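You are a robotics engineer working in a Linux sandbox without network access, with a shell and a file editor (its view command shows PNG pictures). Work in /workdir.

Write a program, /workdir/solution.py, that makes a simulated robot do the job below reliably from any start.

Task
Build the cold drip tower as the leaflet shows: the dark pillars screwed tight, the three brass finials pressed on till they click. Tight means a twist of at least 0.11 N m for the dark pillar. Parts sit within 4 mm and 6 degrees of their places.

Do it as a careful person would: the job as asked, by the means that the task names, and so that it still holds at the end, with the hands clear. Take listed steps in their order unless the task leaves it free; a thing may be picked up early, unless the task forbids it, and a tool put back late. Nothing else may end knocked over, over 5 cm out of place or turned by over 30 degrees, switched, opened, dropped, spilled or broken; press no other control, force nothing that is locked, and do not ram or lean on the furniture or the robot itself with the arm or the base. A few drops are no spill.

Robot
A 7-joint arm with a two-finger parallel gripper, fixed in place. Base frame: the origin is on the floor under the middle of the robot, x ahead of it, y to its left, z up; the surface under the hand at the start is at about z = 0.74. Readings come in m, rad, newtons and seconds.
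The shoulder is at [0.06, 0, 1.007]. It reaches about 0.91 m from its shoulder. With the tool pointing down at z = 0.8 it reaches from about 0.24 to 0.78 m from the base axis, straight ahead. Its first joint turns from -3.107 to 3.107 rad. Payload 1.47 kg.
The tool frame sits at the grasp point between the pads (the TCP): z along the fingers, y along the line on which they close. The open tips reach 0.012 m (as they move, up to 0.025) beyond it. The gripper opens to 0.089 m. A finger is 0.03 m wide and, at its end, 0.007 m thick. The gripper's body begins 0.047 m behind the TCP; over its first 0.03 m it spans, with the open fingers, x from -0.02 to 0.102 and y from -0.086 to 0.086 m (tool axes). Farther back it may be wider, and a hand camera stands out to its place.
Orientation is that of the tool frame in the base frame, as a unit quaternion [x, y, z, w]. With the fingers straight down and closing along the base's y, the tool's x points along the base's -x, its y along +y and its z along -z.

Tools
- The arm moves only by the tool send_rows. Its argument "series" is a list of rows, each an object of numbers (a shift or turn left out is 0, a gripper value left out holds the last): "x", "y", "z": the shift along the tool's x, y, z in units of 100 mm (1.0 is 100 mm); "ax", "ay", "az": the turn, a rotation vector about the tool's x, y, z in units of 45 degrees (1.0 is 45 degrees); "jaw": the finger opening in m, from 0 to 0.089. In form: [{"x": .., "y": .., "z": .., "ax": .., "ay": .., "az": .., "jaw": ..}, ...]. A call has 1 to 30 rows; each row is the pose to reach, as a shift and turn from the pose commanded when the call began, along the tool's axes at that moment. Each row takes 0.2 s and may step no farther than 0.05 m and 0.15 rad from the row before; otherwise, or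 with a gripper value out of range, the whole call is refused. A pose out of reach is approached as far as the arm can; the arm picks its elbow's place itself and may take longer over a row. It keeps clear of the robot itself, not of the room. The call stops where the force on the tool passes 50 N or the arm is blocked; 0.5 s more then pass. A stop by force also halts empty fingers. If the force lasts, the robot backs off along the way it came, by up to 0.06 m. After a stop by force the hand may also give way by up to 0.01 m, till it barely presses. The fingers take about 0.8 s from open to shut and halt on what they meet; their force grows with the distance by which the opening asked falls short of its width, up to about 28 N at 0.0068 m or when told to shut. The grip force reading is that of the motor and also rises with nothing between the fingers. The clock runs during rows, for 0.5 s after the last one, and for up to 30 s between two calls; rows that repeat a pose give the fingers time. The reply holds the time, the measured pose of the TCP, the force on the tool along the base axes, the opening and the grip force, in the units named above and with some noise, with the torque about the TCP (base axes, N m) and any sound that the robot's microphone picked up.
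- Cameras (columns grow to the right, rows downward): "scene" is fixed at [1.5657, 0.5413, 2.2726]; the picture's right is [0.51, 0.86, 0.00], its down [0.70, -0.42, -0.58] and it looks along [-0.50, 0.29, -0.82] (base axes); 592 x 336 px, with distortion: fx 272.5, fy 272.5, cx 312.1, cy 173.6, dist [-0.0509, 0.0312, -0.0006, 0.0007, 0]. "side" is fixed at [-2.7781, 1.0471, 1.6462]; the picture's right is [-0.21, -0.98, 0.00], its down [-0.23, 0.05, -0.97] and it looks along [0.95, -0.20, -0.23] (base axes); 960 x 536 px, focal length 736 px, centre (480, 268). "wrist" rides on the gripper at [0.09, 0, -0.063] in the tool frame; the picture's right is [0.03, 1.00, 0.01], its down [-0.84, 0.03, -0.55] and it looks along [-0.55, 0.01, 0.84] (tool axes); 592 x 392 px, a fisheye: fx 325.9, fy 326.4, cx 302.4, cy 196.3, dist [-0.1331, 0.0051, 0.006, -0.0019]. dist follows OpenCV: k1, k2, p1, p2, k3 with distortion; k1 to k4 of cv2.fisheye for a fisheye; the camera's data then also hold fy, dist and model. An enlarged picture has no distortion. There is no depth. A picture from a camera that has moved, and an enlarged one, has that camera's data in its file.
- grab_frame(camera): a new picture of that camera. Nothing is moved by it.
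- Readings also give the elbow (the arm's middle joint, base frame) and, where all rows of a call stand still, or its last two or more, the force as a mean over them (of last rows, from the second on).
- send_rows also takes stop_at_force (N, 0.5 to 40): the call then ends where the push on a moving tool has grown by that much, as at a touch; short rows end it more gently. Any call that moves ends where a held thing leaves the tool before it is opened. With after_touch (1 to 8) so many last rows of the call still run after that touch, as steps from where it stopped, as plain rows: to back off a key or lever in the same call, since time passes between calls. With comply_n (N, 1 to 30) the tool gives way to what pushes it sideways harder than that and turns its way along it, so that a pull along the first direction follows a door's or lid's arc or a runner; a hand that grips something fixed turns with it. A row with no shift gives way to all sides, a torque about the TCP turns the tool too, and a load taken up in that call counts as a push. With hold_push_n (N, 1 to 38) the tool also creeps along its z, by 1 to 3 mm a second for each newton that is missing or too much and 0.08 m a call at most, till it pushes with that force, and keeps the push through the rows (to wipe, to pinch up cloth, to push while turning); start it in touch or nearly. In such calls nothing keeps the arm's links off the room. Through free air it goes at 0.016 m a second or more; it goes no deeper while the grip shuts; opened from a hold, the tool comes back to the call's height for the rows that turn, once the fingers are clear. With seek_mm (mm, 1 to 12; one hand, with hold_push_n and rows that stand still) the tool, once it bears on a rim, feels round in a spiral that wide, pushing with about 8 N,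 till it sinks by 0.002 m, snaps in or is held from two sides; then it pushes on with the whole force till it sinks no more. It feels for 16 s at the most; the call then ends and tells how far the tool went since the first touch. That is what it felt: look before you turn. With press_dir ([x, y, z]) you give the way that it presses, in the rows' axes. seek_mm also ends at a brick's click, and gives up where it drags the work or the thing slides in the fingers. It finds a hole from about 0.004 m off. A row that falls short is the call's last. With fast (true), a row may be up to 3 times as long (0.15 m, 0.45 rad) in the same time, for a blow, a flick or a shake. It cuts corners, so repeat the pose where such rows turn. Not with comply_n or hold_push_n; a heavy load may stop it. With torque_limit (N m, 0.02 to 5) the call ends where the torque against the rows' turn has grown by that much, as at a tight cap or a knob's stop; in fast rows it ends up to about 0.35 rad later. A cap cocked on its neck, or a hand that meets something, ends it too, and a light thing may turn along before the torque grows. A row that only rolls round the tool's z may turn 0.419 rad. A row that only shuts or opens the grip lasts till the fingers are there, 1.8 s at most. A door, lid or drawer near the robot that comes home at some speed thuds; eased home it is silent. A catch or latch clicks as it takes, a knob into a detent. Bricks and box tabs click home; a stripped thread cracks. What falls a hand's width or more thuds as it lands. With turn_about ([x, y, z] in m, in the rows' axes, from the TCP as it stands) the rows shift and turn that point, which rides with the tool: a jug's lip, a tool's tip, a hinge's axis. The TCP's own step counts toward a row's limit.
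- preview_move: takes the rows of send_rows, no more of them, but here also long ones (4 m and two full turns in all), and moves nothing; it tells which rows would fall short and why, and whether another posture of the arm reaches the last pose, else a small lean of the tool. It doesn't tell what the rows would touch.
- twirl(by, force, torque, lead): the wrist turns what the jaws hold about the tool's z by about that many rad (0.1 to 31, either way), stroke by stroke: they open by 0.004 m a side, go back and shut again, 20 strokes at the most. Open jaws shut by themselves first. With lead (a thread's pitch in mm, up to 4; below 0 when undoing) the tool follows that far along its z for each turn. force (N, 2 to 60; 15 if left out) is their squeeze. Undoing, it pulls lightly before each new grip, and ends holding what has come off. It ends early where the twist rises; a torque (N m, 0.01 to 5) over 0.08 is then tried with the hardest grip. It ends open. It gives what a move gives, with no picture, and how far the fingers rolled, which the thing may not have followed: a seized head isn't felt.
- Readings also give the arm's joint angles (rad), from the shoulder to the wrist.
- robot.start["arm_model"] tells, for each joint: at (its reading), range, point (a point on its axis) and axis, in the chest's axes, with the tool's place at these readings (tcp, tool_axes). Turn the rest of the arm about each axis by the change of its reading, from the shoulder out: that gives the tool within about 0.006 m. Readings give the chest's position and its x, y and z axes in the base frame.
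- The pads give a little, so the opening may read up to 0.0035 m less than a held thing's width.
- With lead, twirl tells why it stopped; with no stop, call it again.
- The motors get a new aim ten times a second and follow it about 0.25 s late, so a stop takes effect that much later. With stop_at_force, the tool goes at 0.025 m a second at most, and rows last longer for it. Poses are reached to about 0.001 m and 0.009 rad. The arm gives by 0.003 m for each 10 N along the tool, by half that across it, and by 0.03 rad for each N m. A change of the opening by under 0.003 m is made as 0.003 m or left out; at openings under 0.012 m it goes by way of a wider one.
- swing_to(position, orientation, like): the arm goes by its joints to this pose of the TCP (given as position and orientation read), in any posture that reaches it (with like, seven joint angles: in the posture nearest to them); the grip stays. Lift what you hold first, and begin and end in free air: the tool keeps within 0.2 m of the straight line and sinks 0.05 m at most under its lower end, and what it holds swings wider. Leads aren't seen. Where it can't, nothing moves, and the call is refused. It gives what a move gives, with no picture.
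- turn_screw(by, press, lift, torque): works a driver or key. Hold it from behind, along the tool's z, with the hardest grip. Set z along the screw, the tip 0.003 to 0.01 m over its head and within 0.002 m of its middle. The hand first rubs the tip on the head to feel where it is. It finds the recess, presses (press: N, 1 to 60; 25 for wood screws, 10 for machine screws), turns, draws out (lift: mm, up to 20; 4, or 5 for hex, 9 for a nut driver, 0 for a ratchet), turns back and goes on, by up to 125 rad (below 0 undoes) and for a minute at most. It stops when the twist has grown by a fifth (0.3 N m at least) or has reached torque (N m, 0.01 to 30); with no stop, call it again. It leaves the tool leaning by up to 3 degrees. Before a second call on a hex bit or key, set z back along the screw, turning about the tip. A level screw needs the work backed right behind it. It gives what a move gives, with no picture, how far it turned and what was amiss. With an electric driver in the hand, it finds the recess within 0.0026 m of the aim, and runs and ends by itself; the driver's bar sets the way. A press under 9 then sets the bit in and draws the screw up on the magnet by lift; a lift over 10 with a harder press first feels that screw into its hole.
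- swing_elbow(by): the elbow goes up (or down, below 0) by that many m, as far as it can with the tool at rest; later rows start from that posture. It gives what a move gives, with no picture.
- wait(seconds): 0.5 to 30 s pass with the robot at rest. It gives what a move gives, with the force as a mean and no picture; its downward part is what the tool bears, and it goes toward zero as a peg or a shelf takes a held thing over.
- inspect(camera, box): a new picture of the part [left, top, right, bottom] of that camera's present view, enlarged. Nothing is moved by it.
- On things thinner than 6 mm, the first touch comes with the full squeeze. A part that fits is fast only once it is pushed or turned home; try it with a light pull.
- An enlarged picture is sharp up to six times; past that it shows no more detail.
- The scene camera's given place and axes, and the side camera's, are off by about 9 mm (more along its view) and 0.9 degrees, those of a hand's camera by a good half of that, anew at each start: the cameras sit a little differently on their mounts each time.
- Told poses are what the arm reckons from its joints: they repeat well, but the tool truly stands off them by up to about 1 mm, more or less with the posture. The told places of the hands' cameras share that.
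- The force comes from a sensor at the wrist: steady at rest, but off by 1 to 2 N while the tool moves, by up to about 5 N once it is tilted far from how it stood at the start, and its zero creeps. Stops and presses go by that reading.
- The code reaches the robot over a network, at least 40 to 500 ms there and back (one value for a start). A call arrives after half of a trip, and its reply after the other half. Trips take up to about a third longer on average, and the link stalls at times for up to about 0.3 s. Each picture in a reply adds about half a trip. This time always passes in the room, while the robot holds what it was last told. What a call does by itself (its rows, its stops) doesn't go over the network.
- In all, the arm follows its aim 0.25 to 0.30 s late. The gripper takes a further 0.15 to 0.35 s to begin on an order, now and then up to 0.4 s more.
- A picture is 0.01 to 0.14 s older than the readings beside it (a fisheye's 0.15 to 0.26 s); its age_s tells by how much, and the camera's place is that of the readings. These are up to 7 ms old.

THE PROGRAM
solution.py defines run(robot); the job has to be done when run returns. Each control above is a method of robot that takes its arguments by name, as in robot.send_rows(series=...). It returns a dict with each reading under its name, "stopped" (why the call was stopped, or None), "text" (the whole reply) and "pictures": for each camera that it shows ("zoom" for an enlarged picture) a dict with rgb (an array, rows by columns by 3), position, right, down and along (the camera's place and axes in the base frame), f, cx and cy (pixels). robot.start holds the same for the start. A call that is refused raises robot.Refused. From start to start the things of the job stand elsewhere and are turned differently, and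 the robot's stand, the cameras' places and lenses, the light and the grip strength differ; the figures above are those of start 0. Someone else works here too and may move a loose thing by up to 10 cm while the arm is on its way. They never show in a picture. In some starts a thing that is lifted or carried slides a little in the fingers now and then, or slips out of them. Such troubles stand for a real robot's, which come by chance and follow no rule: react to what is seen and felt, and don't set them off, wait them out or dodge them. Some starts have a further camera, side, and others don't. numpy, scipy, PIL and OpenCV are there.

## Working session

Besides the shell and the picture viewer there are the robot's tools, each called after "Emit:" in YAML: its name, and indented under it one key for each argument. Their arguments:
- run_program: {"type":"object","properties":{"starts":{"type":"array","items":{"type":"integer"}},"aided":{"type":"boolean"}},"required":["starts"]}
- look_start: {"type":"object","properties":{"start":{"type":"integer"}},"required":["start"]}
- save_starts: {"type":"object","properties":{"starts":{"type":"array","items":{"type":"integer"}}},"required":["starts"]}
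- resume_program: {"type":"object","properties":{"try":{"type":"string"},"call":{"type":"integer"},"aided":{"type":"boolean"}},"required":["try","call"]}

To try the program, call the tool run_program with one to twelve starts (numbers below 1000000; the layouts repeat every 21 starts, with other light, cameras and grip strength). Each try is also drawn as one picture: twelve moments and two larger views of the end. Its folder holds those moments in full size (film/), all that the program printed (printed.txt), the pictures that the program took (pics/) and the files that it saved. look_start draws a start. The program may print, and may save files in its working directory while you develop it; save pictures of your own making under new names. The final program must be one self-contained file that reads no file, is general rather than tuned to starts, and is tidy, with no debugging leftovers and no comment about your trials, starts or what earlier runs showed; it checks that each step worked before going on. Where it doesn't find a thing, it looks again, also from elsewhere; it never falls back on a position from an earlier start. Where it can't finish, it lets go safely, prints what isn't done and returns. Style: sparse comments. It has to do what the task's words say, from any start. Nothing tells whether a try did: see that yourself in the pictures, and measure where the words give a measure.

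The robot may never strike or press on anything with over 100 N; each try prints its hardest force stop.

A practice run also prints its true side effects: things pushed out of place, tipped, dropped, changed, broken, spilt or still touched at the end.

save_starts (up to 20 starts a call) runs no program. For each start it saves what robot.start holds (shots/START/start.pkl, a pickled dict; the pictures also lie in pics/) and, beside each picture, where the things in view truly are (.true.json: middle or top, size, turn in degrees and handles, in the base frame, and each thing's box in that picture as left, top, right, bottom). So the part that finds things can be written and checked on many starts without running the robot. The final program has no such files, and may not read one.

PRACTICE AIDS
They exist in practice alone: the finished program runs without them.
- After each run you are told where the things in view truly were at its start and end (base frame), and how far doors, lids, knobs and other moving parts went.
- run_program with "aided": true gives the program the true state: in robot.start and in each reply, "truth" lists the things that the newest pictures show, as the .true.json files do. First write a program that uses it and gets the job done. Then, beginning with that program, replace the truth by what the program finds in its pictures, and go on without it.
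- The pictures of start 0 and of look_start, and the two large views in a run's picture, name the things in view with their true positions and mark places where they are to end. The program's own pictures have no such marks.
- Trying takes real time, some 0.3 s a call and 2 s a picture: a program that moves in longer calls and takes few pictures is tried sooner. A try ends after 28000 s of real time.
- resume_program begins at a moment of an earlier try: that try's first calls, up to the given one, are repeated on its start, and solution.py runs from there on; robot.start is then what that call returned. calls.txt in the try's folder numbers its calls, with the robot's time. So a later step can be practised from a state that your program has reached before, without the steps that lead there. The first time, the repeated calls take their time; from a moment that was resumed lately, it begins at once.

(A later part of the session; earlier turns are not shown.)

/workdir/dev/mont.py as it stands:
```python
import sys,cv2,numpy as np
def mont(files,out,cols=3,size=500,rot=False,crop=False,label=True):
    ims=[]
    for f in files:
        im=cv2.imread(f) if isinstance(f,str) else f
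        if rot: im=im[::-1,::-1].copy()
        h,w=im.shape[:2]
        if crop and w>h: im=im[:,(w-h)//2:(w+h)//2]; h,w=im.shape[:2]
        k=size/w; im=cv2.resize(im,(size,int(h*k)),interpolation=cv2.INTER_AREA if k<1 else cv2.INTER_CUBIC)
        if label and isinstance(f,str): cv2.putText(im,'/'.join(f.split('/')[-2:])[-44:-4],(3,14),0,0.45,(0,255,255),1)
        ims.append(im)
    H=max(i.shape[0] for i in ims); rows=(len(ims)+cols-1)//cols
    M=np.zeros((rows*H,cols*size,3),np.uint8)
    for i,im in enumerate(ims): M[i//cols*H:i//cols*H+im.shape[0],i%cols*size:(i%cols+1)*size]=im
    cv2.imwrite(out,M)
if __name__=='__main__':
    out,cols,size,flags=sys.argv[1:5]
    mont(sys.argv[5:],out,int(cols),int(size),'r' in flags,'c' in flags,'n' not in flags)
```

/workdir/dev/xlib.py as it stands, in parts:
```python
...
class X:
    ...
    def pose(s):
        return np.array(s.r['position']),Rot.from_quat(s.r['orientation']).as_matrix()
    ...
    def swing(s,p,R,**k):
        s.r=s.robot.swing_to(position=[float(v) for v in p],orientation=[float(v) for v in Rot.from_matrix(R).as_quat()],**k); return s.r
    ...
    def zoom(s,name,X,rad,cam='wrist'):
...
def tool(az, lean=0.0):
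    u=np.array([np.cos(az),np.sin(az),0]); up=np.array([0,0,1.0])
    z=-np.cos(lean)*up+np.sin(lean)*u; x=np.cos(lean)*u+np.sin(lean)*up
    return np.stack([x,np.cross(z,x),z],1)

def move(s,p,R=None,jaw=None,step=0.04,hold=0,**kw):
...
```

Emit:
run_program:
  starts: [1]
  aided: true

```text
start 1: the program ran to its end; ended at 125 s after 85 calls; force stops 0; side effects: none; picture: runs/007_start1/film.png
truly, at the start (base frame, m): tower base middle [0.53, 0.183, 0.757], turned -60.0 degrees; glass carafe middle [0.133, 0.48, 0.784], turned -32.0 degrees; round shelf middle [0.243, 0.317, 0.76], turned 31.0 degrees; round shelf middle [0.418, 0.419, 0.76], turned -3.0 degrees; glass tube middle [0.647, -0.223, 0.781], turned 143.0 degrees; coffee basket middle [0.373, 0.145, 0.773], turned 145.0 degrees; pale pillar middle [0.633, 0.113, 0.83], turned -120.0 degrees; pale pillar middle [0.694, 0.063, 0.83], turned -136.0 degrees; pale pillar middle [0.734, 0.047, 0.83], turned -155.0 degrees; brass drip cup middle [0.801, -0.016, 0.787], turned 4.0 degrees; glass globe middle [0.472, 0.009, 0.789], turned -123.0 degrees; globe cover middle [0.202, 0.631, 0.756], turned -104.0 degrees; dark pillar middle [0.622, 0.049, 0.816], turned -76.0 degrees; dark pillar middle [0.672, 0.022, 0.816], turned -66.0 degrees; dark pillar middle [0.721, -0.004, 0.816], turned 14.0 degrees; pillar board middle [0.722, 0.027, 0.768], turned -29.0 degrees
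truly, at the end (base frame, m): tower base middle [0.53, 0.183, 0.757], turned -60.0 degrees; glass carafe middle [0.133, 0.48, 0.784], turned -32.0 degrees; round shelf middle [0.243, 0.317, 0.76], turned 31.0 degrees; round shelf middle [0.418, 0.419, 0.76], turned -3.0 degrees; glass tube middle [0.647, -0.223, 0.781], turned 143.0 degrees; coffee basket middle [0.373, 0.145, 0.773], turned 145.0 degrees; pale pillar middle [0.633, 0.113, 0.83], turned -120.0 degrees; pale pillar middle [0.694, 0.063, 0.83], turned -136.0 degrees; pale pillar middle [0.734, 0.047, 0.83], turned -155.0 degrees; brass drip cup middle [0.801, -0.016, 0.787], turned 4.0 degrees; glass globe middle [0.472, 0.009, 0.789], turned -123.0 degrees; globe cover middle [0.202, 0.631, 0.756], turned -104.0 degrees; dark pillar middle [0.622, 0.049, 0.816], turned -76.0 degrees; dark pillar middle [0.672, 0.022, 0.816], turned -66.0 degrees; dark pillar middle [0.721, -0.004, 0.816], turned 14.0 degrees; pillar board middle [0.722, 0.027, 0.768], turned -29.0 degrees
r mm [ -5.6 -14.6   1.7] mrad [ 11.  10. 103.] [3.063, -0.916, -2.436, 1.354, 1.59, -1.655, -0.967] [-0.1, -0.2, -0.1] [0.02, -0.03, 0.0] 0.0889 None
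tube2 [293.35559939 167.15252005] 48.691614580217205 5.79 times; it has an f, cx and cy of its own
move err mm [-0.4 -0.4 -0.2] mrad [-1.  2.  5.] [2.679, -0.911, -1.85, 0.981, 1.958, -1.183, -2.609] [-0.2, -0.6, -0.1] [0.07, -0.04, 0.04] 0.0889 None
cup0 [286.28582602 157.55520759] 28.082566122430617 7.19 times; it has an f, cx and cy of its own
move err mm [13.8 97.8 38. ] mrad [-124.  244. -575.] [2.234, -1.356, -1.183, 1.292, 1.682, -1.183, -3.06] [-0.1, -0.6, -0.4] [0.09, -0.06, 0.04] 0.0889 None
cup1 [275.74754139 172.7926279 ] 29.0005304494137 7.19 times; it has an f, cx and cy of its own
move err mm [ -3.  -61.9  10.5] mrad [ 40.  72. 386.] [3.06, -1.199, -1.822, 1.15, 1.018, -1.611, -1.501] [-0.4, -0.7, -0.2] [0.04, -0.08, 0.08] 0.0889 None
cup2 [298.02114668 187.34675653] 29.674166175098705 7.19 times; it has an f, cx and cy of its own
move err mm [-0.3 -0.3  0.1] mrad [ 2. -1. -2.] [2.204, -0.948, -1.232, 1.754, 1.745, -1.361, -2.178] [-0.1, -0.4, -0.1] [0.05, -0.02, 0.02] 0.0889 None
pillar0 [286.35193571 158.17422292] 113.3962882440088 2.09 times; it has an f, cx and cy of its own
move err mm [ 6.3 69.4 26.6] mrad [-102.  163. -407.] [1.977, -1.676, -0.845, 1.845, 1.663, -1.405, -3.063] [-0.2, -0.4, -0.1] [0.05, -0.03, 0.02] 0.0889 None
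pillar1 [272.13544454 170.98414126] 117.45062267535046 2.03 times; it has an f, cx and cy of its own
move err mm [  0.3 -48.2   6.7] mrad [ 22.  39. 293.] [3.061, -0.782, -2.021, 1.751, 1.447, -1.655, -1.002] [-0.2, -0.1, -0.3] [-0.01, -0.05, 0.0] 0.0889 None
pillar2 [297.90521761 184.20995441] 119.0352838461821 2.05 times; it has an f, cx and cy of its own
move err mm [ 0.5 -0.2 -0.8] mrad [ 4. -1.  9.] [1.682, -0.988, -1.386, 2.283, 1.738, -1.014, -2.182] [0.1, -0.7, -0.3] [0.09, -0.01, 0.03] 0.0889 None
move err mm [0.3 0.3 0.3] mrad [-3. -0. -3.] [1.684, -0.984, -1.386, 2.283, 1.737, -1.016, -2.18] [0.0, -0.5, -0.1] [0.06, -0.01, 0.02] 0.0889 None
move err mm [0. 0. 0.] mrad [0. 0. 0.] [1.684, -0.984, -1.386, 2.283, 1.737, -1.016, -2.18] [0.0, -0.5, -0.2] [0.06, -0.02, 0.02] 0.0499 None
move err mm [0. 0. 0.] mrad [0. 0. 0.] [1.684, -0.984, -1.386, 2.283, 1.737, -1.016, -2.18] [0.0, -0.6, 0.0] [0.08, -0.01, 0.04] 0.02 None
move err mm [0. 0. 0.] mrad [0. 0. 0.] [1.684, -0.984, -1.386, 2.283, 1.737, -1.016, -2.18] [0.0, -0.6, -0.1] [0.08, -0.01, 0.03] 0.0 None
```

```bash
cd /workdir/runs/007_start1 && grep 'move err' printed.txt | cut -c1-125 | head -32; python3 ../../dev/mont.py /tmp/a.png 4 450 - base{0,1,2,3,4,5,9,10}.png jaw{89,50,20,0}.png
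```

```text
move err mm [-0.2 -0.5  0.2] mrad [ 2. -2. -2.] [1.623, -0.49, -1.175, 1.669, -0.454, 1.66, -2.691] [0.4, -0.1, 0.1] [0.0, 0.
move err mm [-0.4  0.6 -0.9] mrad [-1.  4.  3.] [2.005, -0.372, -1.733, 1.684, 0.11, 1.421, -1.627] [0.2, -0.4, -0.1] [0.06, 
move err mm [ 0.6 -0.3 -0.5] mrad [ 2. -1. -2.] [0.688, -0.401, -0.283, 2.501, -0.232, 0.56, 0.199] [0.1, -0.3, -0.1] [0.04, 
move err mm [-0.8 -0.1  0.9] mrad [-3. -3. -1.] [0.679, 0.363, -0.358, 1.497, 0.124, 1.328, -0.059] [0.3, 0.0, -0.1] [0.01, 0
move err mm [ 0.2  0.2 -0.1] mrad [ 0. -1.  0.] [0.658, 0.096, -0.15, 1.834, -0.01, 1.215, -1.361] [0.1, 0.0, -0.2] [0.0, 0.0
move err mm [-0.2 -0.6  0.3] mrad [-2.  1. -0.] [0.611, -0.124, -0.169, 2.087, -0.04, 1.159, -2.513] [-0.1, 0.0, 0.1] [-0.01,
move err mm [ 0.9  0.6 -0.2] mrad [ 2.  5. -1.] [0.248, 0.38, -0.538, 1.628, 0.81, 1.696, -2.288] [0.4, -0.3, -0.1] [0.04, 0.
move err mm [-0.4 -0.7 -1.3] mrad [-1. -7.  6.] [0.354, -0.855, 0.511, 2.997, 2.08, -0.052, -1.588] [-0.1, -0.3, -0.1] [0.04,
move err mm [-6.3 -9.6 -2.3] mrad [-6. -5. 82.] [-2.023, -1.107, 2.327, 0.644, 3.072, -1.662, -1.459] [0.4, -0.1, -0.3] [-0.0
move err mm [-3.3 21.8 -1. ] mrad [-137.   -8.  149.] [-2.679, -0.504, 3.026, 1.283, 3.079, -1.37, -0.689] [0.0, 0.1, -0.1] [
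move err mm [-52.7  12.6  -0.9] mrad [-116.  -85. -672.] [-2.73, -0.557, 3.061, 1.196, 3.061, -1.384, -0.981] [0.1, -0.1, 0.0
move err mm [-0.4  1.   0.3] mrad [-10.  -5. -10.] [-2.627, -0.147, 3.049, 2.131, 3.068, -0.391, -3.018] [-0.1, -0.3, 0.2] [0
move err mm [-1.000e-01 -1.400e+00 -2.007e+02] mrad [-12.  -5. -10.] [-2.606, -0.079, 3.032, 2.065, 3.077, -0.525, -3.03] [-0
move err mm [ 355.3 -210.1 -113.2] mrad [ -120.    77. -1026.] [-2.58, -0.037, 3.032, 2.107, 3.067, -0.513, -3.028] [-0.1, -0
move err mm [ 192.7 -163.8  -47.9] mrad [ -690.    99. -1963.] [-2.58, -0.038, 3.032, 2.105, 3.068, -0.513, -3.03] [0.0, -0.4
move err mm [ 229.7 -102.6  -21.1] mrad [-117.  241.  -16.] [-1.173, 0.105, 3.079, 2.571, 2.07, -0.976, -0.871] [0.1, -0.4, -
move err mm [-0.8 -0.5  1.2] mrad [1. 1. 3.] [0.421, 0.614, 1.47, 1.733, 2.054, -0.911, -2.292] [0.0, -0.3, 0.0] [0.03, 0.01,
move err mm [-73.8  26.2  30.5] mrad [-202.  -59. -449.] [0.058, 1.52, 2.007, 1.84, 1.744, -1.1, -3.067] [0.1, -0.3, 0.0] [0.
move err mm [0.1 0.6 0.6] mrad [-1.  4.  1.] [1.843, 1.126, 0.473, 0.901, 1.691, -1.653, -1.094] [-0.3, -0.6, -0.2] [0.06, -0
move err mm [-94.5 182.7 -38.4] mrad [ 164. -196. -376.] [1.604, 0.164, 0.469, 2.22, 1.963, -1.061, -0.983] [0.0, -0.5, -0.1]
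move err mm [-206.6  257.2   25.2] mrad [ -201.     6. -1246.] [0.443, 0.581, 1.738, 2.508, 1.569, -1.415, -0.855] [0.0, -0.4
move err mm [66.4 77.9 24.4] mrad [-101.  165.  747.] [0.445, 0.581, 1.735, 2.508, 1.569, -1.414, -0.853] [0.2, -0.3, -0.2] [
move err mm [-168.3  279.9  -53.5] mrad [ 133. -229.  366.] [0.436, 0.583, 1.744, 2.512, 1.569, -1.415, -0.855] [-0.1, -0.5, 
move err mm [-219.5  441.2   12. ] mrad [-182.   62. -635.] [0.436, 0.583, 1.744, 2.512, 1.569, -1.415, -0.855] [0.1, -0.5, -
move err mm [-0.5 -1.   0.3] mrad [ 1.  2. -4.] [1.134, 0.464, 0.599, 2.162, 2.244, -1.637, -0.302] [0.0, -0.2, 0.0] [0.03, -
move err mm [0.2 0.1 0.3] mrad [ 2.  4. -2.] [1.012, -0.707, -0.429, 2.424, 2.375, -0.946, -2.229] [-0.2, -0.3, 0.1] [0.04, -
move err mm [ 6.3 53.3 20.6] mrad [ -74.  122. -301.] [1.491, -2.021, -0.681, 2.442, 1.969, -1.531, -3.063] [0.0, -0.5, -0.2]
move err mm [ 1.1 -0.4 -0.4] mrad [-2.  3. -4.] [1.485, 0.506, -0.489, 1.946, 2.403, -1.361, -0.771] [-0.2, -0.2, -0.2] [0.0,
move err mm [-0.3 -0.2  0.2] mrad [ 0. -5. -0.] [1.777, -0.459, -1.695, 1.728, 2.274, -0.853, -2.428] [-0.1, -0.1, -0.1] [0.0
move err mm [33.4 62.2 27.9] mrad [ -25.  199. -421.] [1.593, -1.738, -0.888, 1.854, 1.592, -1.384, -3.068] [-0.1, -1.1, 0.0]
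move err mm [ -5.6 -14.6   1.7] mrad [ 11.  10. 103.] [3.063, -0.916, -2.436, 1.354, 1.59, -1.655, -0.967] [-0.1, -0.2, -0.1]
move err mm [-0.4 -0.4 -0.2] mrad [-1.  2.  5.] [2.679, -0.911, -1.85, 0.981, 1.958, -1.183, -2.609] [-0.2, -0.6, -0.1] [0.07
```

View /tmp/a.png

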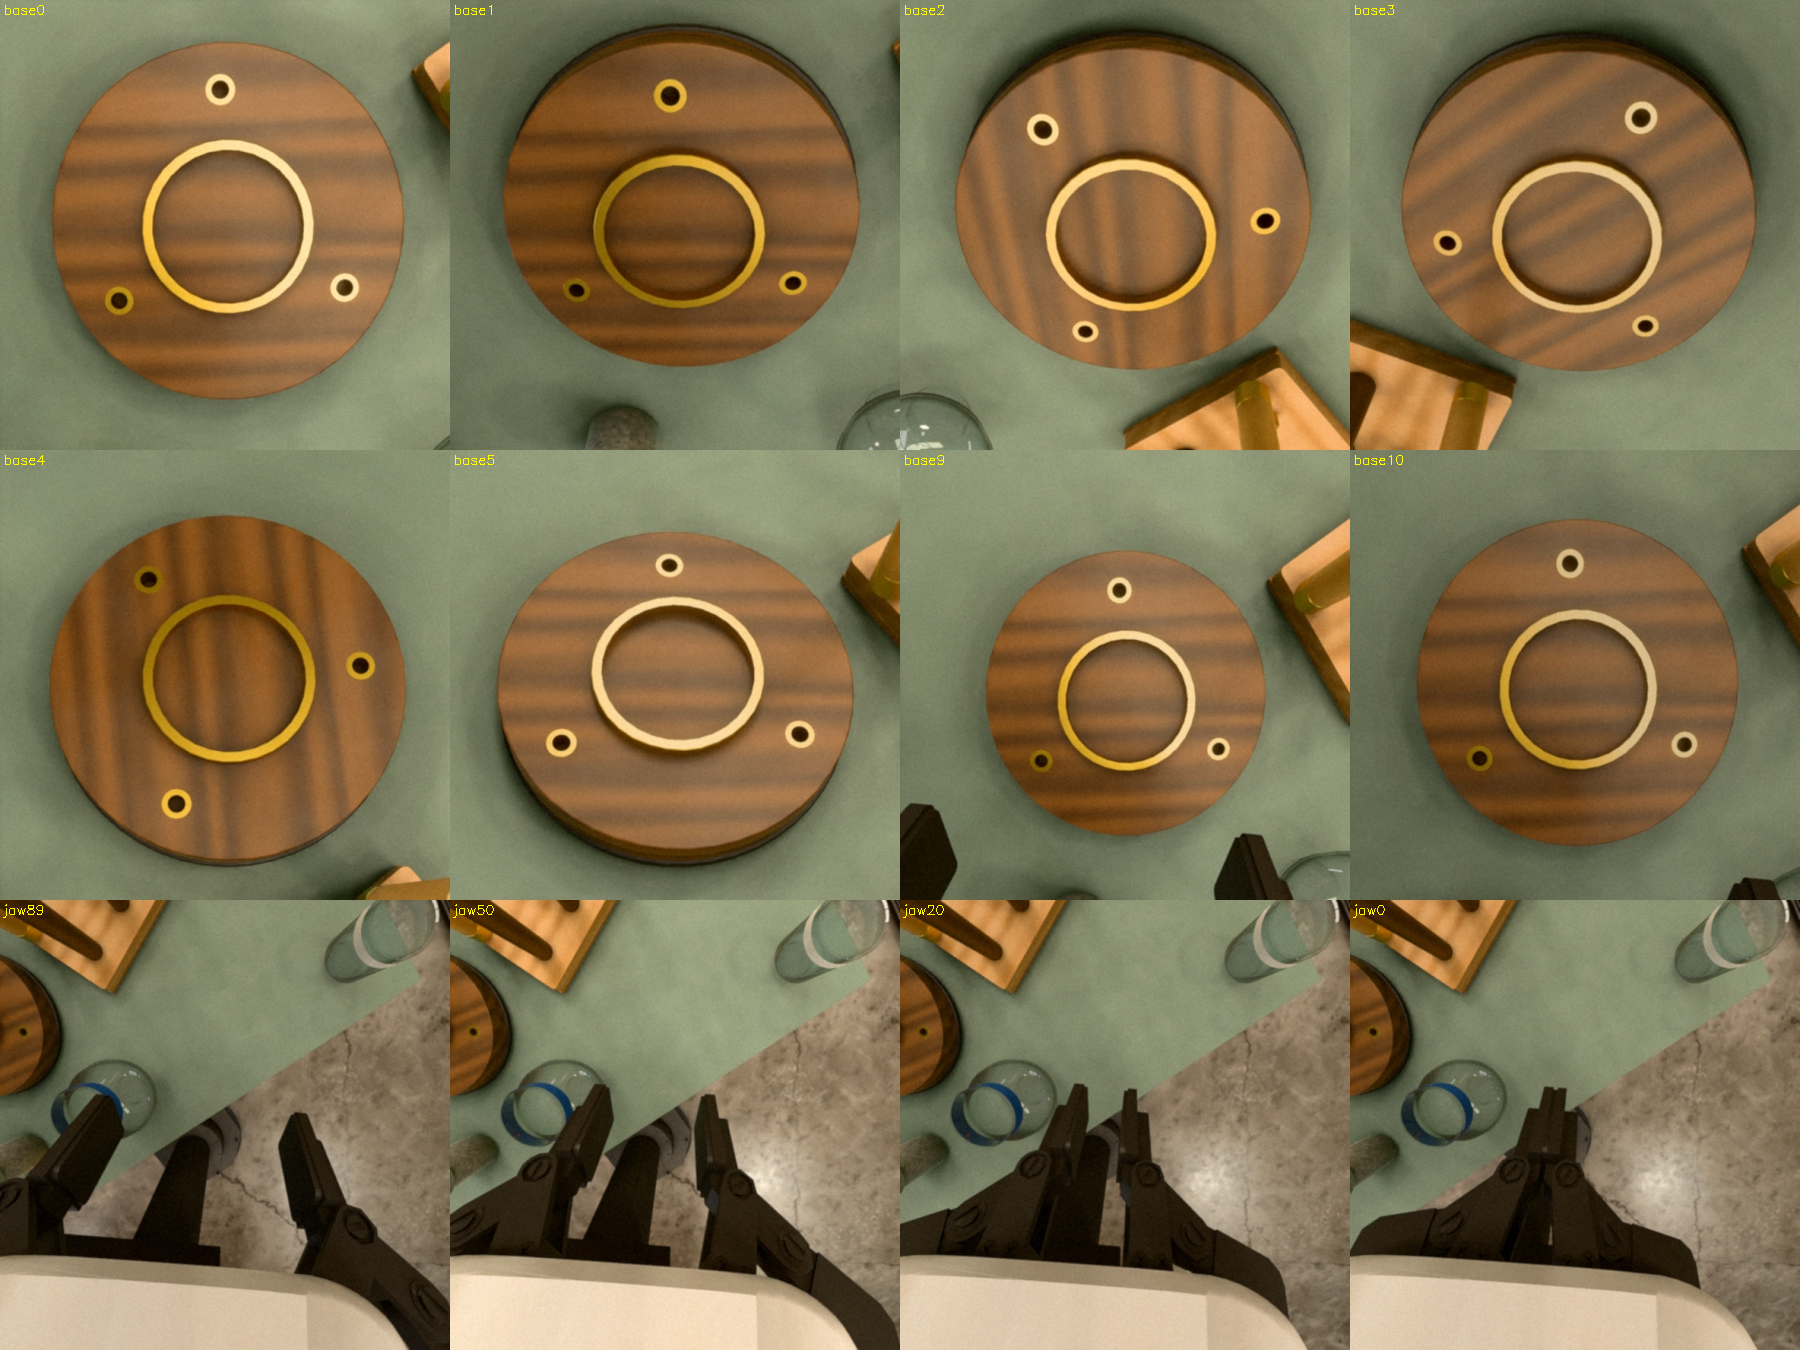

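```bash
mkdir -p /workdir/src && cd /workdir && cat > src/10_geometry.py <<'EOF'
"""Builds the cold drip tower, guided by the wrist camera and the force sensor."""
import itertools
from dataclasses import dataclass, field

import cv2
import numpy as np
from scipy import ndimage
from scipy.optimize import least_squares, minimize
from scipy.spatial.transform import Rotation

MM = 0.001
EX, EY, UP = np.eye(3)


class Trouble(Exception):
    """A step did not work out."""


# ---------------------------------------------------------------- geometry

def norm(v):
    return np.linalg.norm(v, axis=-1)


def unit(v):
    return v / norm(v)[..., None]


def wrap(angle, period=2 * np.pi):
    return (angle + period / 2) % period - period / 2


def heading(angle):
    return np.stack([np.cos(angle), np.sin(angle), np.zeros_like(angle)], -1)


def bearing(v):
    return np.arctan2(v[..., 1], v[..., 0])


def at_height(p, z):
    return np.array([p[0], p[1], z])


def turn(vector):
    return Rotation.from_rotvec(vector).as_matrix()


def turn_of(matrix):
    return Rotation.from_matrix(matrix).as_rotvec()


def angle_between(a, b):
    return np.arctan2(norm(np.cross(a, b)), np.dot(a, b))


def turn_onto(a, b):
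    axis = np.cross(a, b)
    return turn(axis / (norm(axis) + 1e-12) * angle_between(a, b))


def tool_axes(azimuth, lean=0.0):
    """Fingers down and leaning towards azimuth, the side on which the camera sits."""
    out = heading(azimuth)
    z = np.sin(lean) * out - np.cos(lean) * UP
    x = np.cos(lean) * out + np.sin(lean) * UP
    return np.stack([x, np.cross(z, x), z], 1)


def spokes(count, normal=UP):
    return heading(np.arange(count) * 2 * np.pi / count) @ turn_onto(UP, normal).T


EOF
cat > src/20_view.py <<'EOF'
# ---------------------------------------------------------------- pictures

class View:
    """A wrist picture with its camera, corrected by the mount error (shift, turn)."""

    def __init__(self, picture, mount=np.zeros(6)):
        self.picture = picture
        self.rgb = np.asarray(picture["rgb"], np.float32)
        told = np.stack([picture["right"], picture["down"], picture["along"]], 1)
        self.origin = picture["position"] + told @ mount[:3]
        self.axes = told @ turn(mount[3:])
        self.focal = np.array([picture["f"], picture.get("fy", picture["f"])])
        self.middle = np.array([picture["cx"], picture["cy"]]) - 0.5
        self.fisheye = picture["dist"] if picture.get("model") == "fisheye" else None

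    def project(self, points):
        local = (points - self.origin) @ self.axes
        if self.fisheye is None:
            flat = local[..., :2] / np.maximum(local[..., 2:], 1e-4)
        else:
            off = norm(local[..., :2]) + 1e-12
            angle = np.arctan2(off, local[..., 2])
            bent = angle * np.polyval(np.r_[self.fisheye[::-1], 1], angle ** 2)
            flat = local[..., :2] * (np.where(angle < 0.93, bent, 9) / off)[..., None]
        return flat * self.focal + self.middle

    def sample(self, points, image=None):
        """Picture values at a 2-D array of 3-D points; NaN outside the picture."""
        pixels = self.project(points).astype(np.float32)
        return cv2.remap(self.rgb if image is None else image, pixels, None, cv2.INTER_LINEAR,
                         borderMode=cv2.BORDER_CONSTANT, borderValue=(np.nan,) * 4)

    def onto_plane(self, point, origin, normal=UP):
        """Slides a point along its line of sight onto a plane."""
        ray = point - self.origin
        return self.origin + ray * (np.dot(origin - self.origin, normal) / (ray @ normal))[..., None]


def plane_grid(centre, half, step, normal=UP):
    ticks = np.arange(-round(half / step), round(half / step) + 1) * step
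    a, b = turn_onto(UP, normal).T[:2]
    return centre + ticks[:, None, None] * a + ticks[None, :, None] * b


EOF
cat > dev/ba.py <<'EOF'
import pickle,glob,sys
for f in ['10_geometry','20_view']: exec(open(f'/workdir/src/{f}.py').read())
def hole(v,c,search):
    g=plane_grid(c,search+0.008,0.00025); im=np.log(np.nan_to_num(v.sample(g),nan=100)[...,0]+10)
    r=cv2.GaussianBlur(im,(0,0),14)-cv2.GaussianBlur(im,(0,0),8)
    r[norm(g-c)>search]=-9
    c=g[np.unravel_index(r.argmax(),r.shape)]
    for it in range(3):
        d=spokes(48); rr=np.arange(2,6,0.1)*MM
        P=v.sample(c+d[:,None]*rr[None,:,None])[...,0]
        G=ndimage.gaussian_filter1d(P,3,axis=1,order=1); k=G.argmax(1)
        A=np.c_[d[:,:2],np.ones(48)]; s=np.linalg.lstsq(A,rr[k],rcond=None)[0]; c=c+[s[0],s[1],0]
    return c,s[2]
pics=[pickle.load(open(f'/workdir/runs/007_start1/base{i}.pkl','rb')) for i in range(11)]
C=np.array([0.53,0.183,0.767]); obs=[]
yaw=np.radians(19)
for p in pics:
    v=View(p); hs=[hole(v,C+0.062*heading(yaw+k*2*np.pi/3),0.02) for k in range(3)]
    print(np.round(np.array([np.r_[h[0][:2],h[1]] for h in hs]).ravel()*1e3,1))
    obs.append(v.project(np.array([h[0] for h in hs])))
def res(x,idx):
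    H=x[6:9]+x[9]*heading(x[10]+np.arange(3)*2*np.pi/3); out=[]
    for i in idx:
        v=View(dict(pics[i],rgb=np.zeros((1,1,3))),x[:6]); out.append((v.project(H)-obs[i])/v.focal*norm(v.origin-C)*1e3)
    return np.ravel(out)
for idx in [range(11),range(6),[0,1,2,3,4],[0,1,3,4],range(6,11)]:
    s=least_squares(res,np.r_[np.zeros(6),C,0.062,yaw],args=(idx,),x_scale=0.01)
    print(np.round(s.x*1e3,2),np.sqrt(np.mean(s.fun**2)))
    if len(idx) in(6,11): print(np.round(s.fun.reshape(-1,6),2))
EOF
python3 dev/ba.py
```

```text
[592.1 215.4   4.  482.1 216.    4.  536.3 120.4   4. ]
[591.2 215.1   4.  483.  215.5   3.9 536.4 120.7   3.9]
[586.1 218.9   3.9 476.6 219.6   3.9 530.9 125.2   3.9]
[581.5 215.8   3.9 472.5 216.2   4.  526.3 121.7   3.9]
[585.4 218.8   4.  475.5 219.6   4.  529.7 123.9   4. ]
[593.9 216.5   4.  482.4 217.    4.  537.3 120.7   4. ]
[587.9 209.1   4.  477.7 210.    4.  532.2 113.7   4. ]
[582.  209.4   3.9 473.4 210.3   3.9 527.6 115.5   4. ]
[583.4 208.8   3.9 474.4 209.8   4.  528.7 114.9   4. ]
[590.7 216.3   4.  479.5 216.7   4.  534.3 120.1   4. ]
[590.7 215.3   4.  480.1 215.8   4.  534.7 119.7   4. ]
[  1.32   1.     5.66  -8.92  -7.86  -3.15 531.27 182.7  767.44  62.32
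 518.89] 0.4274409803190975
[[ 0.11  0.77  0.11  0.62  0.01  0.61]
 [-0.11  0.21 -0.13  0.3  -0.11  0.05]
 [-0.54 -0.48 -0.56 -0.23 -0.41 -0.43]
 [ 0.01 -0.61 -0.01 -0.55 -0.08 -0.53]
 [ 1.08 -0.6   0.71 -0.81  0.77 -0.33]
 [ 0.64  0.63  0.6   0.54  0.47  0.68]
 [-0.24 -0.34 -0.3  -0.35 -0.25 -0.31]
 [-0.37  0.35 -0.27  0.47 -0.33  0.33]
 [-0.36  0.17 -0.46  0.19 -0.49  0.27]
 [ 0.4   0.14  0.29  0.1   0.26  0.1 ]
 [-0.11 -0.32 -0.14 -0.33 -0.15 -0.33]]
[ -2.21  -3.79  36.46  -8.84   9.38 -31.35 531.62 182.67 767.6   56.42
 549.91] 0.3009157741363799
[[ 0.02  0.17 -0.13  0.37 -0.01  0.19]
 [ 0.02 -0.41 -0.28 -0.1   0.01 -0.02]
 [-0.27  0.09 -0.36 -0.05 -0.4  -0.06]
 [-0.25  0.14 -0.13  0.14 -0.33 -0.1 ]
 [ 0.35 -0.17  0.36 -0.46  0.97 -0.14]
 [-0.21  0.31  0.71 -0.06 -0.16  0.22]]
[ -3.01  -4.62  46.53  -6.32  13.74 -40.01 531.54 182.66 767.52  54.44
 559.82] 0.27271878835978186
[ -2.27  -5.66  52.02  -7.    10.76 -35.54 531.45 182.57 767.62  53.37
 554.42] 0.2720552011224217
[  1.99   1.53   6.86  -6.47  -9.64  -7.75 531.05 182.59 766.8   62.2
 523.38] 0.1266959336536312
```

```bash
cd /workdir && cat > src/30_arm.py <<'EOF'
# ---------------------------------------------------------------- the arm

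class Arm:
    """Kinematics of the arm, used to try motions before they are made."""

    def __init__(self, start):
        model, chest = start["arm_model"], np.array(start["chest position"])
        self.at = np.array(model["at"])
        self.low, self.high = np.array(model["range"]).T
        self.points = np.array(model["point"] + [model["tcp"]]) + chest
        self.axes = unit(np.array(model["axis"]))
        self.tool = Rotation.from_matrix(np.array(model["tool_axes"]).T).as_matrix()
        self.skew = np.array([np.cross(np.eye(3), axis) for axis in self.axes])
        self.shoulder = self.points[0]

    def forward(self, joints):
        """Joint points with the TCP last, joint axes, and the tool's axes."""
        change = (joints - self.at)[:, None, None]
        turns = np.eye(3) + np.sin(change) * self.skew + (1 - np.cos(change)) * self.skew @ self.skew
        frames = np.array(list(itertools.accumulate(turns, np.matmul)))
        links = np.einsum("nij,nj->ni", frames, np.diff(self.points, axis=0))
        points = np.cumsum(np.vstack([self.shoulder, links]), 0)
        return points, np.einsum("nij,nj->ni", frames, self.axes), frames[-1] @ self.tool
EOF
cat >> dev/ba.py <<'EOF'
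exec(open('/workdir/src/30_arm.py').read())
import re
Q=[np.array(eval(re.findall(r'\[[^\]]*\]',l)[2])) for l in open('/workdir/runs/007_start1/printed.txt') if l.startswith('move err')][2:13]
arm=Arm(pickle.load(open('/workdir/shots/1/start.pkl','rb')))
for q,p in zip(Q,pics):
    P,_,R=arm.forward(q); print('fk err',np.round((P[-1]-p['tcp'][0])*1e3,2),np.round(turn_of(R@p['tcp'][1].T)*1e3,1), np.round(p['tcp'][1].T@(p['position']-p['tcp'][0])*1e3,2))
print(np.round(arm.forward(np.zeros(7))[0],4), np.round(arm.forward(np.zeros(7))[1],3),np.round(arm.forward(np.zeros(7))[2],3))
def res2(x,idx):
    H=x[6:9]+x[9]*heading(x[10]+np.arange(3)*2*np.pi/3); out=[]
    for i in idx:
        v=View(dict(pics[i],rgb=np.zeros((1,1,3))),x[:6])
        P0,_,R0=arm.forward(Q[i]); P1,_,R1=arm.forward(Q[i]+x[11:18]); D=R1@R0.T
        v.origin=P1[-1]+D@(v.origin-P0[-1]); v.axes=D@v.axes
        out.append((v.project(H)-obs[i])/v.focal*norm(v.origin-C)*1e3)
    return np.r_[np.ravel(out),x[11:18]/0.002*0.1]
for idx in [range(11),[0,1,2,3,4,5,9,10]]:
    s=least_squares(res2,np.r_[np.zeros(6),C,0.062,yaw,np.zeros(7)],args=(idx,),x_scale=0.01)
    print(np.round(s.x*1e3,2),np.sqrt(np.mean(s.fun**2))); print(np.round(s.fun[:-7].reshape(-1,6),2))
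EOF
python3 dev/ba.py | tail -56
```

```text
[ -2.27  -5.66  52.02  -7.    10.76 -35.54 531.45 182.57 767.62  53.37
 554.42] 0.2720552011224217
[  1.99   1.53   6.86  -6.47  -9.64  -7.75 531.05 182.59 766.8   62.2
 523.38] 0.1266959336536312
fk err [0.19 0.02 0.23] [-0.5  0.5 -0.2] [ 91.65   6.39 -60.26]
fk err [ 0.37 -0.47 -0.19] [-0.   0.2 -1.5] [ 91.32   6.04 -59.8 ]
fk err [0.14 0.68 0.98] [ 1.3 -1.7  1.3] [ 91.26   5.99 -60.24]
fk err [-0.05  0.05  0.19] [-0.5  0.4  0.3] [ 91.29   6.27 -60.04]
fk err [0.08 0.5  0.62] [-0.6 -1.8  1.7] [ 91.27   5.94 -59.44]
fk err [ 0.2  -0.15  0.29] [1.2 0.5 0.3] [ 91.64   6.53 -60.09]
fk err [ 0.02 -0.54 -0.01] [ 0.6 -1.4 -1.1] [ 91.4    6.57 -60.14]
fk err [0.12 0.14 0.1 ] [0.7 0.1 0. ] [ 91.04   6.04 -60.26]
fk err [ 0.09 -0.88 -0.17] [-1.5 -0.5 -1.9] [ 91.65   6.54 -60.31]
fk err [ 0.32 -0.57  0.15] [-1.7 -0.4 -0.7] [ 91.36   5.99 -59.93]
fk err [-0.54  0.7  -0.13] [1.1 0.5 1. ] [ 91.21   6.36 -60.35]
[[ 6.0000e-02  1.0000e-04  1.0071e+00]
 [ 6.0000e-02  1.0000e-04  1.0071e+00]
 [ 6.0000e-02  1.0000e-04  1.3001e+00]
 [ 1.1250e-01 -0.0000e+00  1.3001e+00]
 [ 3.5000e-02  0.0000e+00  1.6426e+00]
 [ 3.5000e-02  0.0000e+00  1.6426e+00]
 [-4.1000e-02  1.0000e-04  1.7396e+00]
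 [-4.1000e-02  0.0000e+00  1.8894e+00]] [[ 0.  0.  1.]
 [ 0.  1.  0.]
 [-0. -0.  1.]
 [ 0.  1.  0.]
 [-0. -0.  1.]
 [ 0.  1.  0.]
 [-0. -0.  1.]] [[-1. -0. -0.]
 [ 0. -1. -0.]
 [-0. -0.  1.]]
[ 8.1000e-01  1.3900e+00  6.2400e+00 -7.5700e+00 -5.8800e+00 -5.7700e+00
  5.3030e+02  1.8267e+02  7.6713e+02  6.2110e+01  5.2072e+02 -4.0000e-02
  9.0000e-02 -8.3000e-01  1.6900e+00  2.1100e+00  7.7000e-01 -3.6000e-01] 0.12808451418944775
[[-0.07  0.12 -0.09  0.17 -0.04  0.12]
 [ 0.06  0.14  0.03  0.12  0.    0.  ]
 [ 0.   -0.19  0.04 -0.12  0.03 -0.19]
 [ 0.16  0.15  0.17  0.2   0.14  0.2 ]
 [ 0.08 -0.07  0.01 -0.11  0.07  0.  ]
 [-0.03  0.11 -0.05  0.13 -0.07  0.15]
 [ 0.22 -0.12  0.15 -0.12  0.15  0.01]
 [-0.25  0.02 -0.12  0.04 -0.11 -0.11]
 [-0.07 -0.14 -0.17 -0.18 -0.07 -0.1 ]
 [ 0.16  0.1   0.1   0.18  0.16  0.09]
 [-0.24 -0.2  -0.21 -0.18 -0.2  -0.24]]
[ 1.1700e+00  1.8700e+00  8.8300e+00 -5.1800e+00 -6.6600e+00 -6.6300e+00
  5.3024e+02  1.8261e+02  7.6673e+02  6.1650e+01  5.2107e+02 -2.0000e-02
  1.0900e+00 -6.4000e-01  1.4900e+00  2.2500e+00  6.1000e-01 -8.0000e-02] 0.09033104240764234
[[-0.02  0.05 -0.07  0.07 -0.    0.05]
 [ 0.15 -0.    0.12  0.07  0.12 -0.03]
 [-0.06 -0.14 -0.02 -0.13 -0.02 -0.1 ]
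 [ 0.02  0.17 -0.06  0.04 -0.03  0.09]
 [ 0.04 -0.02 -0.01 -0.01 -0.03  0.01]
 [ 0.06  0.04  0.01 -0.08 -0.03 -0.01]
 [ 0.14  0.09  0.02  0.13  0.18  0.08]
 [-0.18  0.01 -0.13 -0.17 -0.21 -0.19]]
```

```bash
cd /workdir && cat dev/xlib.py > solution.py; cat >> solution.py <<'EOF'
def run(robot):
    x=X(robot)
    p,R=x.pose()
    x.move([p[0],p[1],1.13],R)
    R=tool(-0.1); P=np.array([0.58,-0.09,0.95])
    x.swing(P,R,like=[-0.17,0.3,0,1.6,0,1.2,0]); print(x.r['joint angles'],x.r['time_s'])
    def show(tag):
        p1,R1=x.pose(); print(tag,x.r['time_s'],np.round((p1-P)*1e3,1),np.round(Rot.from_matrix(R1@R.T).as_rotvec()*1e3),x.r['force'],x.r['stopped'])
    show('swing')
    for i in range(2):
        x.r=robot.swing_elbow(by=0.3); print(x.r['joint angles'],x.r['elbow'],x.r['text'][:100]); show('elbow')
    def rel(d,n=1,hold=0,**k):
        nonlocal P
        v=R.T@np.array(d)*10; P=P+d
        x.r=robot.send_rows(series=[dict(x=v[0]*i/n,y=v[1]*i/n,z=v[2]*i/n,jaw=0.0) for i in list(range(1,n+1))+[n]*hold],**k); show(str(np.round(np.array(d)*1e3,1)))
    for i in range(3): rel([0,0,0])
    x.r=robot.wait(seconds=1); show('wait')
    for i in range(6): rel([0.0003,0,0])
    for i in range(6): rel([-0.0003,0,0])
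    for i in range(4): rel([0,0.0005,0])
    for i in range(4): rel([0,-0.0005,0])
    for i in range(5): rel([0,0,-0.005])
    for i in range(3): rel([0,0,0.005])
    for i in range(4): rel([0,0,-0.04],4)
    rel([0,0,-0.03],30,stop_at_force=3); print(x.r['text'])
    x.r=robot.wait(seconds=1); show('wait')
    rel([0,0,0]); rel([0,0,0.01])
    rel([0,0,-0.03],6,stop_at_force=3); print(x.r['position'])
    rel([0,0,0.01])
    rel([0,0,0],10,hold_push_n=10); print(x.r['text'])
    rel([0,0,0])
    rel([0,0,0.01]); print(x.r['position'])
    print(robot.preview_move(series=[{'z':-1},{'x':5}]))
EOF
```

```text
(no output)
```

Emit:
run_program:
  starts: [1]

```text
start 1: the program ran to its end; ended at 64 s after 50 calls; force stops 0; side effects: none; picture: runs/008_start1/film.png
truly, at the start (base frame, m): tower base middle [0.53, 0.183, 0.757], turned -60.0 degrees; glass carafe middle [0.133, 0.48, 0.784], turned -32.0 degrees; round shelf middle [0.243, 0.317, 0.76], turned 31.0 degrees; round shelf middle [0.418, 0.419, 0.76], turned -3.0 degrees; glass tube middle [0.647, -0.223, 0.781], turned 143.0 degrees; coffee basket middle [0.373, 0.145, 0.773], turned 145.0 degrees; pale pillar middle [0.633, 0.113, 0.83], turned -120.0 degrees; pale pillar middle [0.694, 0.063, 0.83], turned -136.0 degrees; pale pillar middle [0.734, 0.047, 0.83], turned -155.0 degrees; brass drip cup middle [0.801, -0.016, 0.787], turned 4.0 degrees; glass globe middle [0.472, 0.009, 0.789], turned -123.0 degrees; globe cover middle [0.202, 0.631, 0.756], turned -104.0 degrees; dark pillar middle [0.622, 0.049, 0.816], turned -76.0 degrees; dark pillar middle [0.672, 0.022, 0.816], turned -66.0 degrees; dark pillar middle [0.721, -0.004, 0.816], turned 14.0 degrees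; pillar board middle [0.722, 0.027, 0.768], turned -29.0 degrees
truly, at the end (base frame, m): tower base middle [0.53, 0.183, 0.757], turned -60.0 degrees; glass carafe middle [0.133, 0.48, 0.784], turned -32.0 degrees; round shelf middle [0.243, 0.317, 0.76], turned 31.0 degrees; round shelf middle [0.418, 0.419, 0.76], turned -3.0 degrees; glass tube middle [0.647, -0.223, 0.781], turned 143.0 degrees; coffee basket middle [0.373, 0.145, 0.773], turned 145.0 degrees; pale pillar middle [0.633, 0.113, 0.83], turned -120.0 degrees; pale pillar middle [0.694, 0.063, 0.83], turned -136.0 degrees; pale pillar middle [0.734, 0.047, 0.83], turned -155.0 degrees; brass drip cup middle [0.801, -0.016, 0.787], turned 4.0 degrees; glass globe middle [0.472, 0.009, 0.789], turned -123.0 degrees; globe cover middle [0.202, 0.631, 0.756], turned -104.0 degrees; dark pillar middle [0.622, 0.049, 0.816], turned -76.0 degrees; dark pillar middle [0.672, 0.022, 0.816], turned -66.0 degrees; dark pillar middle [0.721, -0.004, 0.816], turned 14.0 degrees; pillar board middle [0.722, 0.027, 0.768], turned -29.0 degrees
 None
[  0.   0. -40.] 46.9 [-0.3 -0.1 -0.5] [2. 2. 2.] [-0.1, -0.1, 0.2] None
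[  0.   0. -40.] 48.5 [-0.2 -0.2 -0.2] [2. 2. 2.] [0.1, -0.1, 0.3] None
[  0.   0. -30.] 52.8 [ 0.4 -0.2 15.6] [ 2. -0.  2.] [-0.1, -0.4, 0.6] stopped in row 18: the force on the tool changed by as much as was asked; the commanded pose now lies on the row's line, as far along as the tool got
time_s: 52.8
position: [0.5804, -0.0902, 0.7656]
orientation: [0.999, -0.049, 0.0, -0.001]
force: [-0.1, -0.4, 0.6]
torque: [0.06, 0.04, 0.0]
grip_width: 0.0
grip_force: 22.7
joint angles: [-0.154, 0.494, -0.019, 2.005, 0.017, 0.644, -0.086]
elbow: [0.243, -0.029, 1.2402]
joints allow a turn about the tool's z of: [3.84, -3.665]
chest position: [-0.0, 0.0001, 1.0071]
chest axes: [[1.0, 0.0, 0.0], [0.0, 1.0, 0.0], [0.0, 0.0, 1.0]]
stopped in row 18: the force on the tool changed by as much as was asked; the commanded pose now lies on the row's line, as far along as the tool got
wait 54.6 [ 0.6 -0.3 15.6] [ 2. -0.  2.] [0.0, -0.4, 0.4] None
[0. 0. 0.] 55.6 [ 0.6 -0.3 15.6] [ 2. -0.  2.] [0.0, -0.5, 0.4] None
[ 0.  0. 10.] 56.6 [-0.2  0.  14.9] [2. 2. 2.] [-0.1, -0.1, 0.0] None
[  0.   0. -30.] 58.2 [ 0.5 -0.2 35.8] [2. 2. 2.] [-0.2, -0.1, 0.8] stopped in row 4: the force on the tool changed by as much as was asked; the commanded pose now lies on the row's line, as far along as the tool got
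[0.5805, -0.0902, 0.7658]
[ 0.  0. 10.] 59.2 [-0.2 -0.1 35.2] [ 2. -0.  2.] [0.2, -0.2, 0.2] None
[0. 0. 0.] 62.0 [ 0.7 -0.3 25.7] [-0. -2.  2.] [-2.3, 0.2, 9.0] None
time_s: 62.0
position: [0.5807, -0.0903, 0.7657]
orientation: [0.999, -0.049, 0.001, 0.0]
force: [-2.3, 0.2, 9.0]
mean force: [-2.54, 0.26, 7.29]
torque: [0.02, 0.08, 0.0]
grip_width: 0.0
grip_force: 22.4
joint angles: [-0.152, 0.494, -0.021, 2.007, 0.017, 0.639, -0.086]
elbow: [0.243, -0.0289, 1.2399]
joints allow a turn about the tool's z of: [3.84, -3.665]
chest position: [-0.0002, 0.0001, 1.0071]
chest axes: [[1.0, 0.0, 0.0002], [0.0, 1.0, 0.0], [-0.0002, 0.0, 1.0]]
[0. 0. 0.] 63.0 [ 0.7 -0.3 25.7] [-0. -2.  2.] [-2.3, 0.1, 9.0] None
[ 0.  0. 10.] 64.1 [-0.5  0.  19.7] [ 2. -0.  2.] [0.0, 0.0, -0.2] None
[0.5795, -0.09, 0.7697]
{'stopped': None, 'text': 'would fall short: row 2 (row 2: the arm is stretched; short by 0.312 m and 0.0 rad; no clear posture reaches the last pose from here)', 'would fall short': 'row 2 (row 2: the arm is stretched; short by 0.312 m and 0.0 rad; no clear posture reaches the last pose from here)', 'pictures': {}}
```

```bash
cd /workdir && head -64 runs/008_start1/printed.txt
```

```text
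move err mm [-0.1  0.4  0.8] mrad [ 0. -0. -2.] [1.625, -0.487, -1.176, 1.667, -0.452, 1.663, -2.691] [0.0, 0.0, -0.1] [0.0, -0.01, 0.01] 0.0889 None
[-0.154, 0.208, -0.021, 1.834, 0.005, 1.1, -0.075] 5.4
swing 5.4 [ 0.4 -0.2 -0.2] [ 0.  0. -2.] [0.2, 0.3, 0.3] None
[-0.152, 0.208, -0.021, 1.833, 0.005, 1.101, -0.077] [0.1698, -0.018, 1.2829] time_s: 6.5
position: [0.5804, -0.0899, 0.9498]
orientation: [0.999, -0.05, 0.0, 0.0]
force: [0.0, 0
elbow 6.5 [ 0.4  0.1 -0.2] [ 0.  0. -0.] [0.0, 0.0, 0.1] None
[-0.152, 0.208, -0.021, 1.833, 0.005, 1.101, -0.077] [0.1698, -0.018, 1.2829] time_s: 7.6
position: [0.5804, -0.0899, 0.9497]
orientation: [0.999, -0.05, 0.0, 0.0]
force: [-0.1, 
elbow 7.6 [ 0.4  0.1 -0.3] [ 0.  0. -0.] [-0.1, 0.0, 0.1] None
[0. 0. 0.] 9.8 [ 0.4  0.1 -0.2] [ 0.  0. -0.] [-0.1, 0.0, 0.1] None
[0. 0. 0.] 10.8 [ 0.4  0.1 -0.2] [ 0.  0. -0.] [0.0, 0.0, 0.1] None
[0. 0. 0.] 11.8 [ 0.4  0.1 -0.2] [ 0.  0. -0.] [0.1, 0.0, 0.2] None
wait 13.6 [ 0.4  0.1 -0.2] [ 0.  0. -0.] [0.0, 0.0, 0.1] None
[0.3 0.  0. ] 14.6 [ 0.1  0.1 -0.2] [ 0.  0. -0.] [0.0, 0.1, 0.1] None
[0.3 0.  0. ] 15.6 [-0.2  0.1 -0.2] [ 0.  0. -0.] [0.0, 0.0, 0.2] None
[0.3 0.  0. ] 16.6 [-0.5  0.1 -0.2] [ 0.  0. -0.] [0.0, 0.1, 0.1] None
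[0.3 0.  0. ] 17.6 [ 0.1  0.5 -0.3] [ 0.  0. -0.] [0.0, 0.0, 0.1] None
[0.3 0.  0. ] 18.6 [-0.1  0.1 -0.1] [ 0.  0. -0.] [0.1, 0.0, 0.1] None
[0.3 0.  0. ] 19.6 [-0.5  0.1 -0.1] [ 0.  0. -0.] [0.0, 0.0, 0.2] None
[-0.3  0.   0. ] 20.6 [-0.1  0.1 -0.1] [ 0.  0. -0.] [0.1, 0.0, 0.2] None
[-0.3  0.   0. ] 21.6 [ 0.1  0.1 -0.2] [ 0.  0. -0.] [0.1, 0.0, 0.2] None
[-0.3  0.   0. ] 22.6 [ 0.5  0.2 -0.1] [ 0.  0. -0.] [0.0, 0.0, 0.1] None
[-0.3  0.   0. ] 23.8 [ 0.  -0.5 -0.3] [ 0.  0. -0.] [0.1, 0.0, 0.3] None
[-0.3  0.   0. ] 24.8 [ 0.4 -0.4 -0.4] [ 0.  0. -0.] [0.1, 0.0, 0.3] None
[-0.3  0.   0. ] 25.8 [ 0.7 -0.4 -0.3] [ 0.  0. -0.] [0.1, -0.1, 0.3] None
[0.  0.5 0. ] 26.9 [-0.1  0.  -0.2] [ 0.  0. -0.] [0.1, -0.1, 0.3] None
[0.  0.5 0. ] 27.9 [ 0.  -0.6 -0.3] [ 0.  0. -0.] [0.1, 0.0, 0.4] None
[0.  0.5 0. ] 28.9 [ 0.2  0.6 -0.1] [ 0.  0. -0.] [0.0, -0.2, 0.2] None
[0.  0.5 0. ] 29.9 [ 0.2 -0.1 -0.2] [ 0.  0. -0.] [0.1, -0.3, 0.2] None
[ 0.  -0.5  0. ] 30.9 [ 0.2  0.4 -0.2] [ 0.  0. -0.] [0.1, -0.2, 0.2] None
[ 0.  -0.5  0. ] 31.9 [ 0.  -0.5 -0.1] [ 0.  0. -0.] [0.1, -0.1, 0.2] None
[ 0.  -0.5  0. ] 32.9 [0.  0.2 0. ] [ 0.  0. -0.] [0.1, -0.2, 0.3] None
[ 0.  -0.5  0. ] 33.9 [ 0.   0.7 -0.1] [ 0.  0. -0.] [0.1, -0.1, 0.1] None
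[ 0.  0. -5.] 34.9 [ 0.3  0.6 -0.6] [ 0.  2. -0.] [0.1, 0.0, 0.1] None
[ 0.  0. -5.] 35.9 [-0.3  0.1  0.3] [ 0.  0. -0.] [0.2, -0.3, 0.3] None
[ 0.  0. -5.] 36.9 [ 0.2  0.2 -0.5] [ 0.  0. -0.] [0.0, -0.2, 0.2] None
[ 0.  0. -5.] 38.0 [-0.3  0.4 -0.3] [ 0.  2. -0.] [0.0, -0.4, 0.2] None
[ 0.  0. -5.] 39.0 [ 0.2 -0.1  0.4] [0. 0. 2.] [0.2, -0.2, 0.3] None
[0. 0. 5.] 40.0 [ 0.  -0.2 -0.1] [ 0.  0. -0.] [0.2, -0.3, -0.1] None
[0. 0. 5.] 41.0 [0.  0.  0.3] [ 0.  0. -0.] [-0.1, -0.2, 0.0] None
[0. 0. 5.] 42.0 [-0.4  0.  -0.3] [ 0.  0. -0.] [0.0, -0.2, -0.3] None
[  0.   0. -40.] 43.6 [ 0.4 -0.2 -0.2] [ 0.  0. -0.] [-0.2, -0.4, 0.2] None
[  0.   0. -40.] 45.2 [ 0.1 -0.4 -0.7] [ 0.  2. -0.] [0.0, -0.1, 0.1] None
[  0.   0. -40.] 46.9 [-0.3 -0.1 -0.5] [2. 2. 2.] [-0.1, -0.1, 0.2] None
[  0.   0. -40.] 48.5 [-0.2 -0.2 -0.2] [2. 2. 2.] [0.1, -0.1, 0.3] None
[  0.   0. -30.] 52.8 [ 0.4 -0.2 15.6] [ 2. -0.  2.] [-0.1, -0.4, 0.6] stopped in row 18: the force on the tool changed by as much as was asked; the commanded pose now lies on the row's line, as far along as the tool got
time_s: 52.8
position: [0.5804, -0.0902, 0.7656]
orientation: [0.999, -0.049, 0.0, -0.001]
force: [-0.1, -0.4, 0.6]
torque: [0.06, 0.04, 0.0]
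grip_width: 0.0
grip_force: 22.7
joint angles: [-0.154, 0.494, -0.019, 2.005, 0.017, 0.644, -0.086]
elbow: [0.243, -0.029, 1.2402]
joints allow a turn about the tool's z of: [3.84, -3.665]
chest position: [-0.0, 0.0001, 1.0071]
chest axes: [[1.0, 0.0, 0.0], [0.0, 1.0, 0.0], [0.0, 0.0, 1.0]]
stopped in row 18: the force on the tool changed by as much as was asked; the commanded pose now lies on the row's line, as far along as the tool got
wait 54.6 [ 0.6 -0.3 15.6] [ 2. -0.  2.] [0.0, -0.4, 0.4] None
```

```bash
cd /workdir && cat dev/xlib.py > solution.py; cat >> solution.py <<'EOF'
def run(robot):
    x=X(robot)
    p,R=x.pose()
    x.move([p[0],p[1],1.2],R)
    for i in range(2):
        x.r=robot.swing_elbow(by=0.3); print(x.r['joint angles'],x.r['elbow'],x.r['time_s'])
    for i,t in enumerate(robot.start['truth']):
        x.zoom('s%d_'%i+t['name'].replace(' ','_'),t['centre'],max(0.085,max(t['size'])*0.6),'side')
EOF
```

```text
(no output)
```

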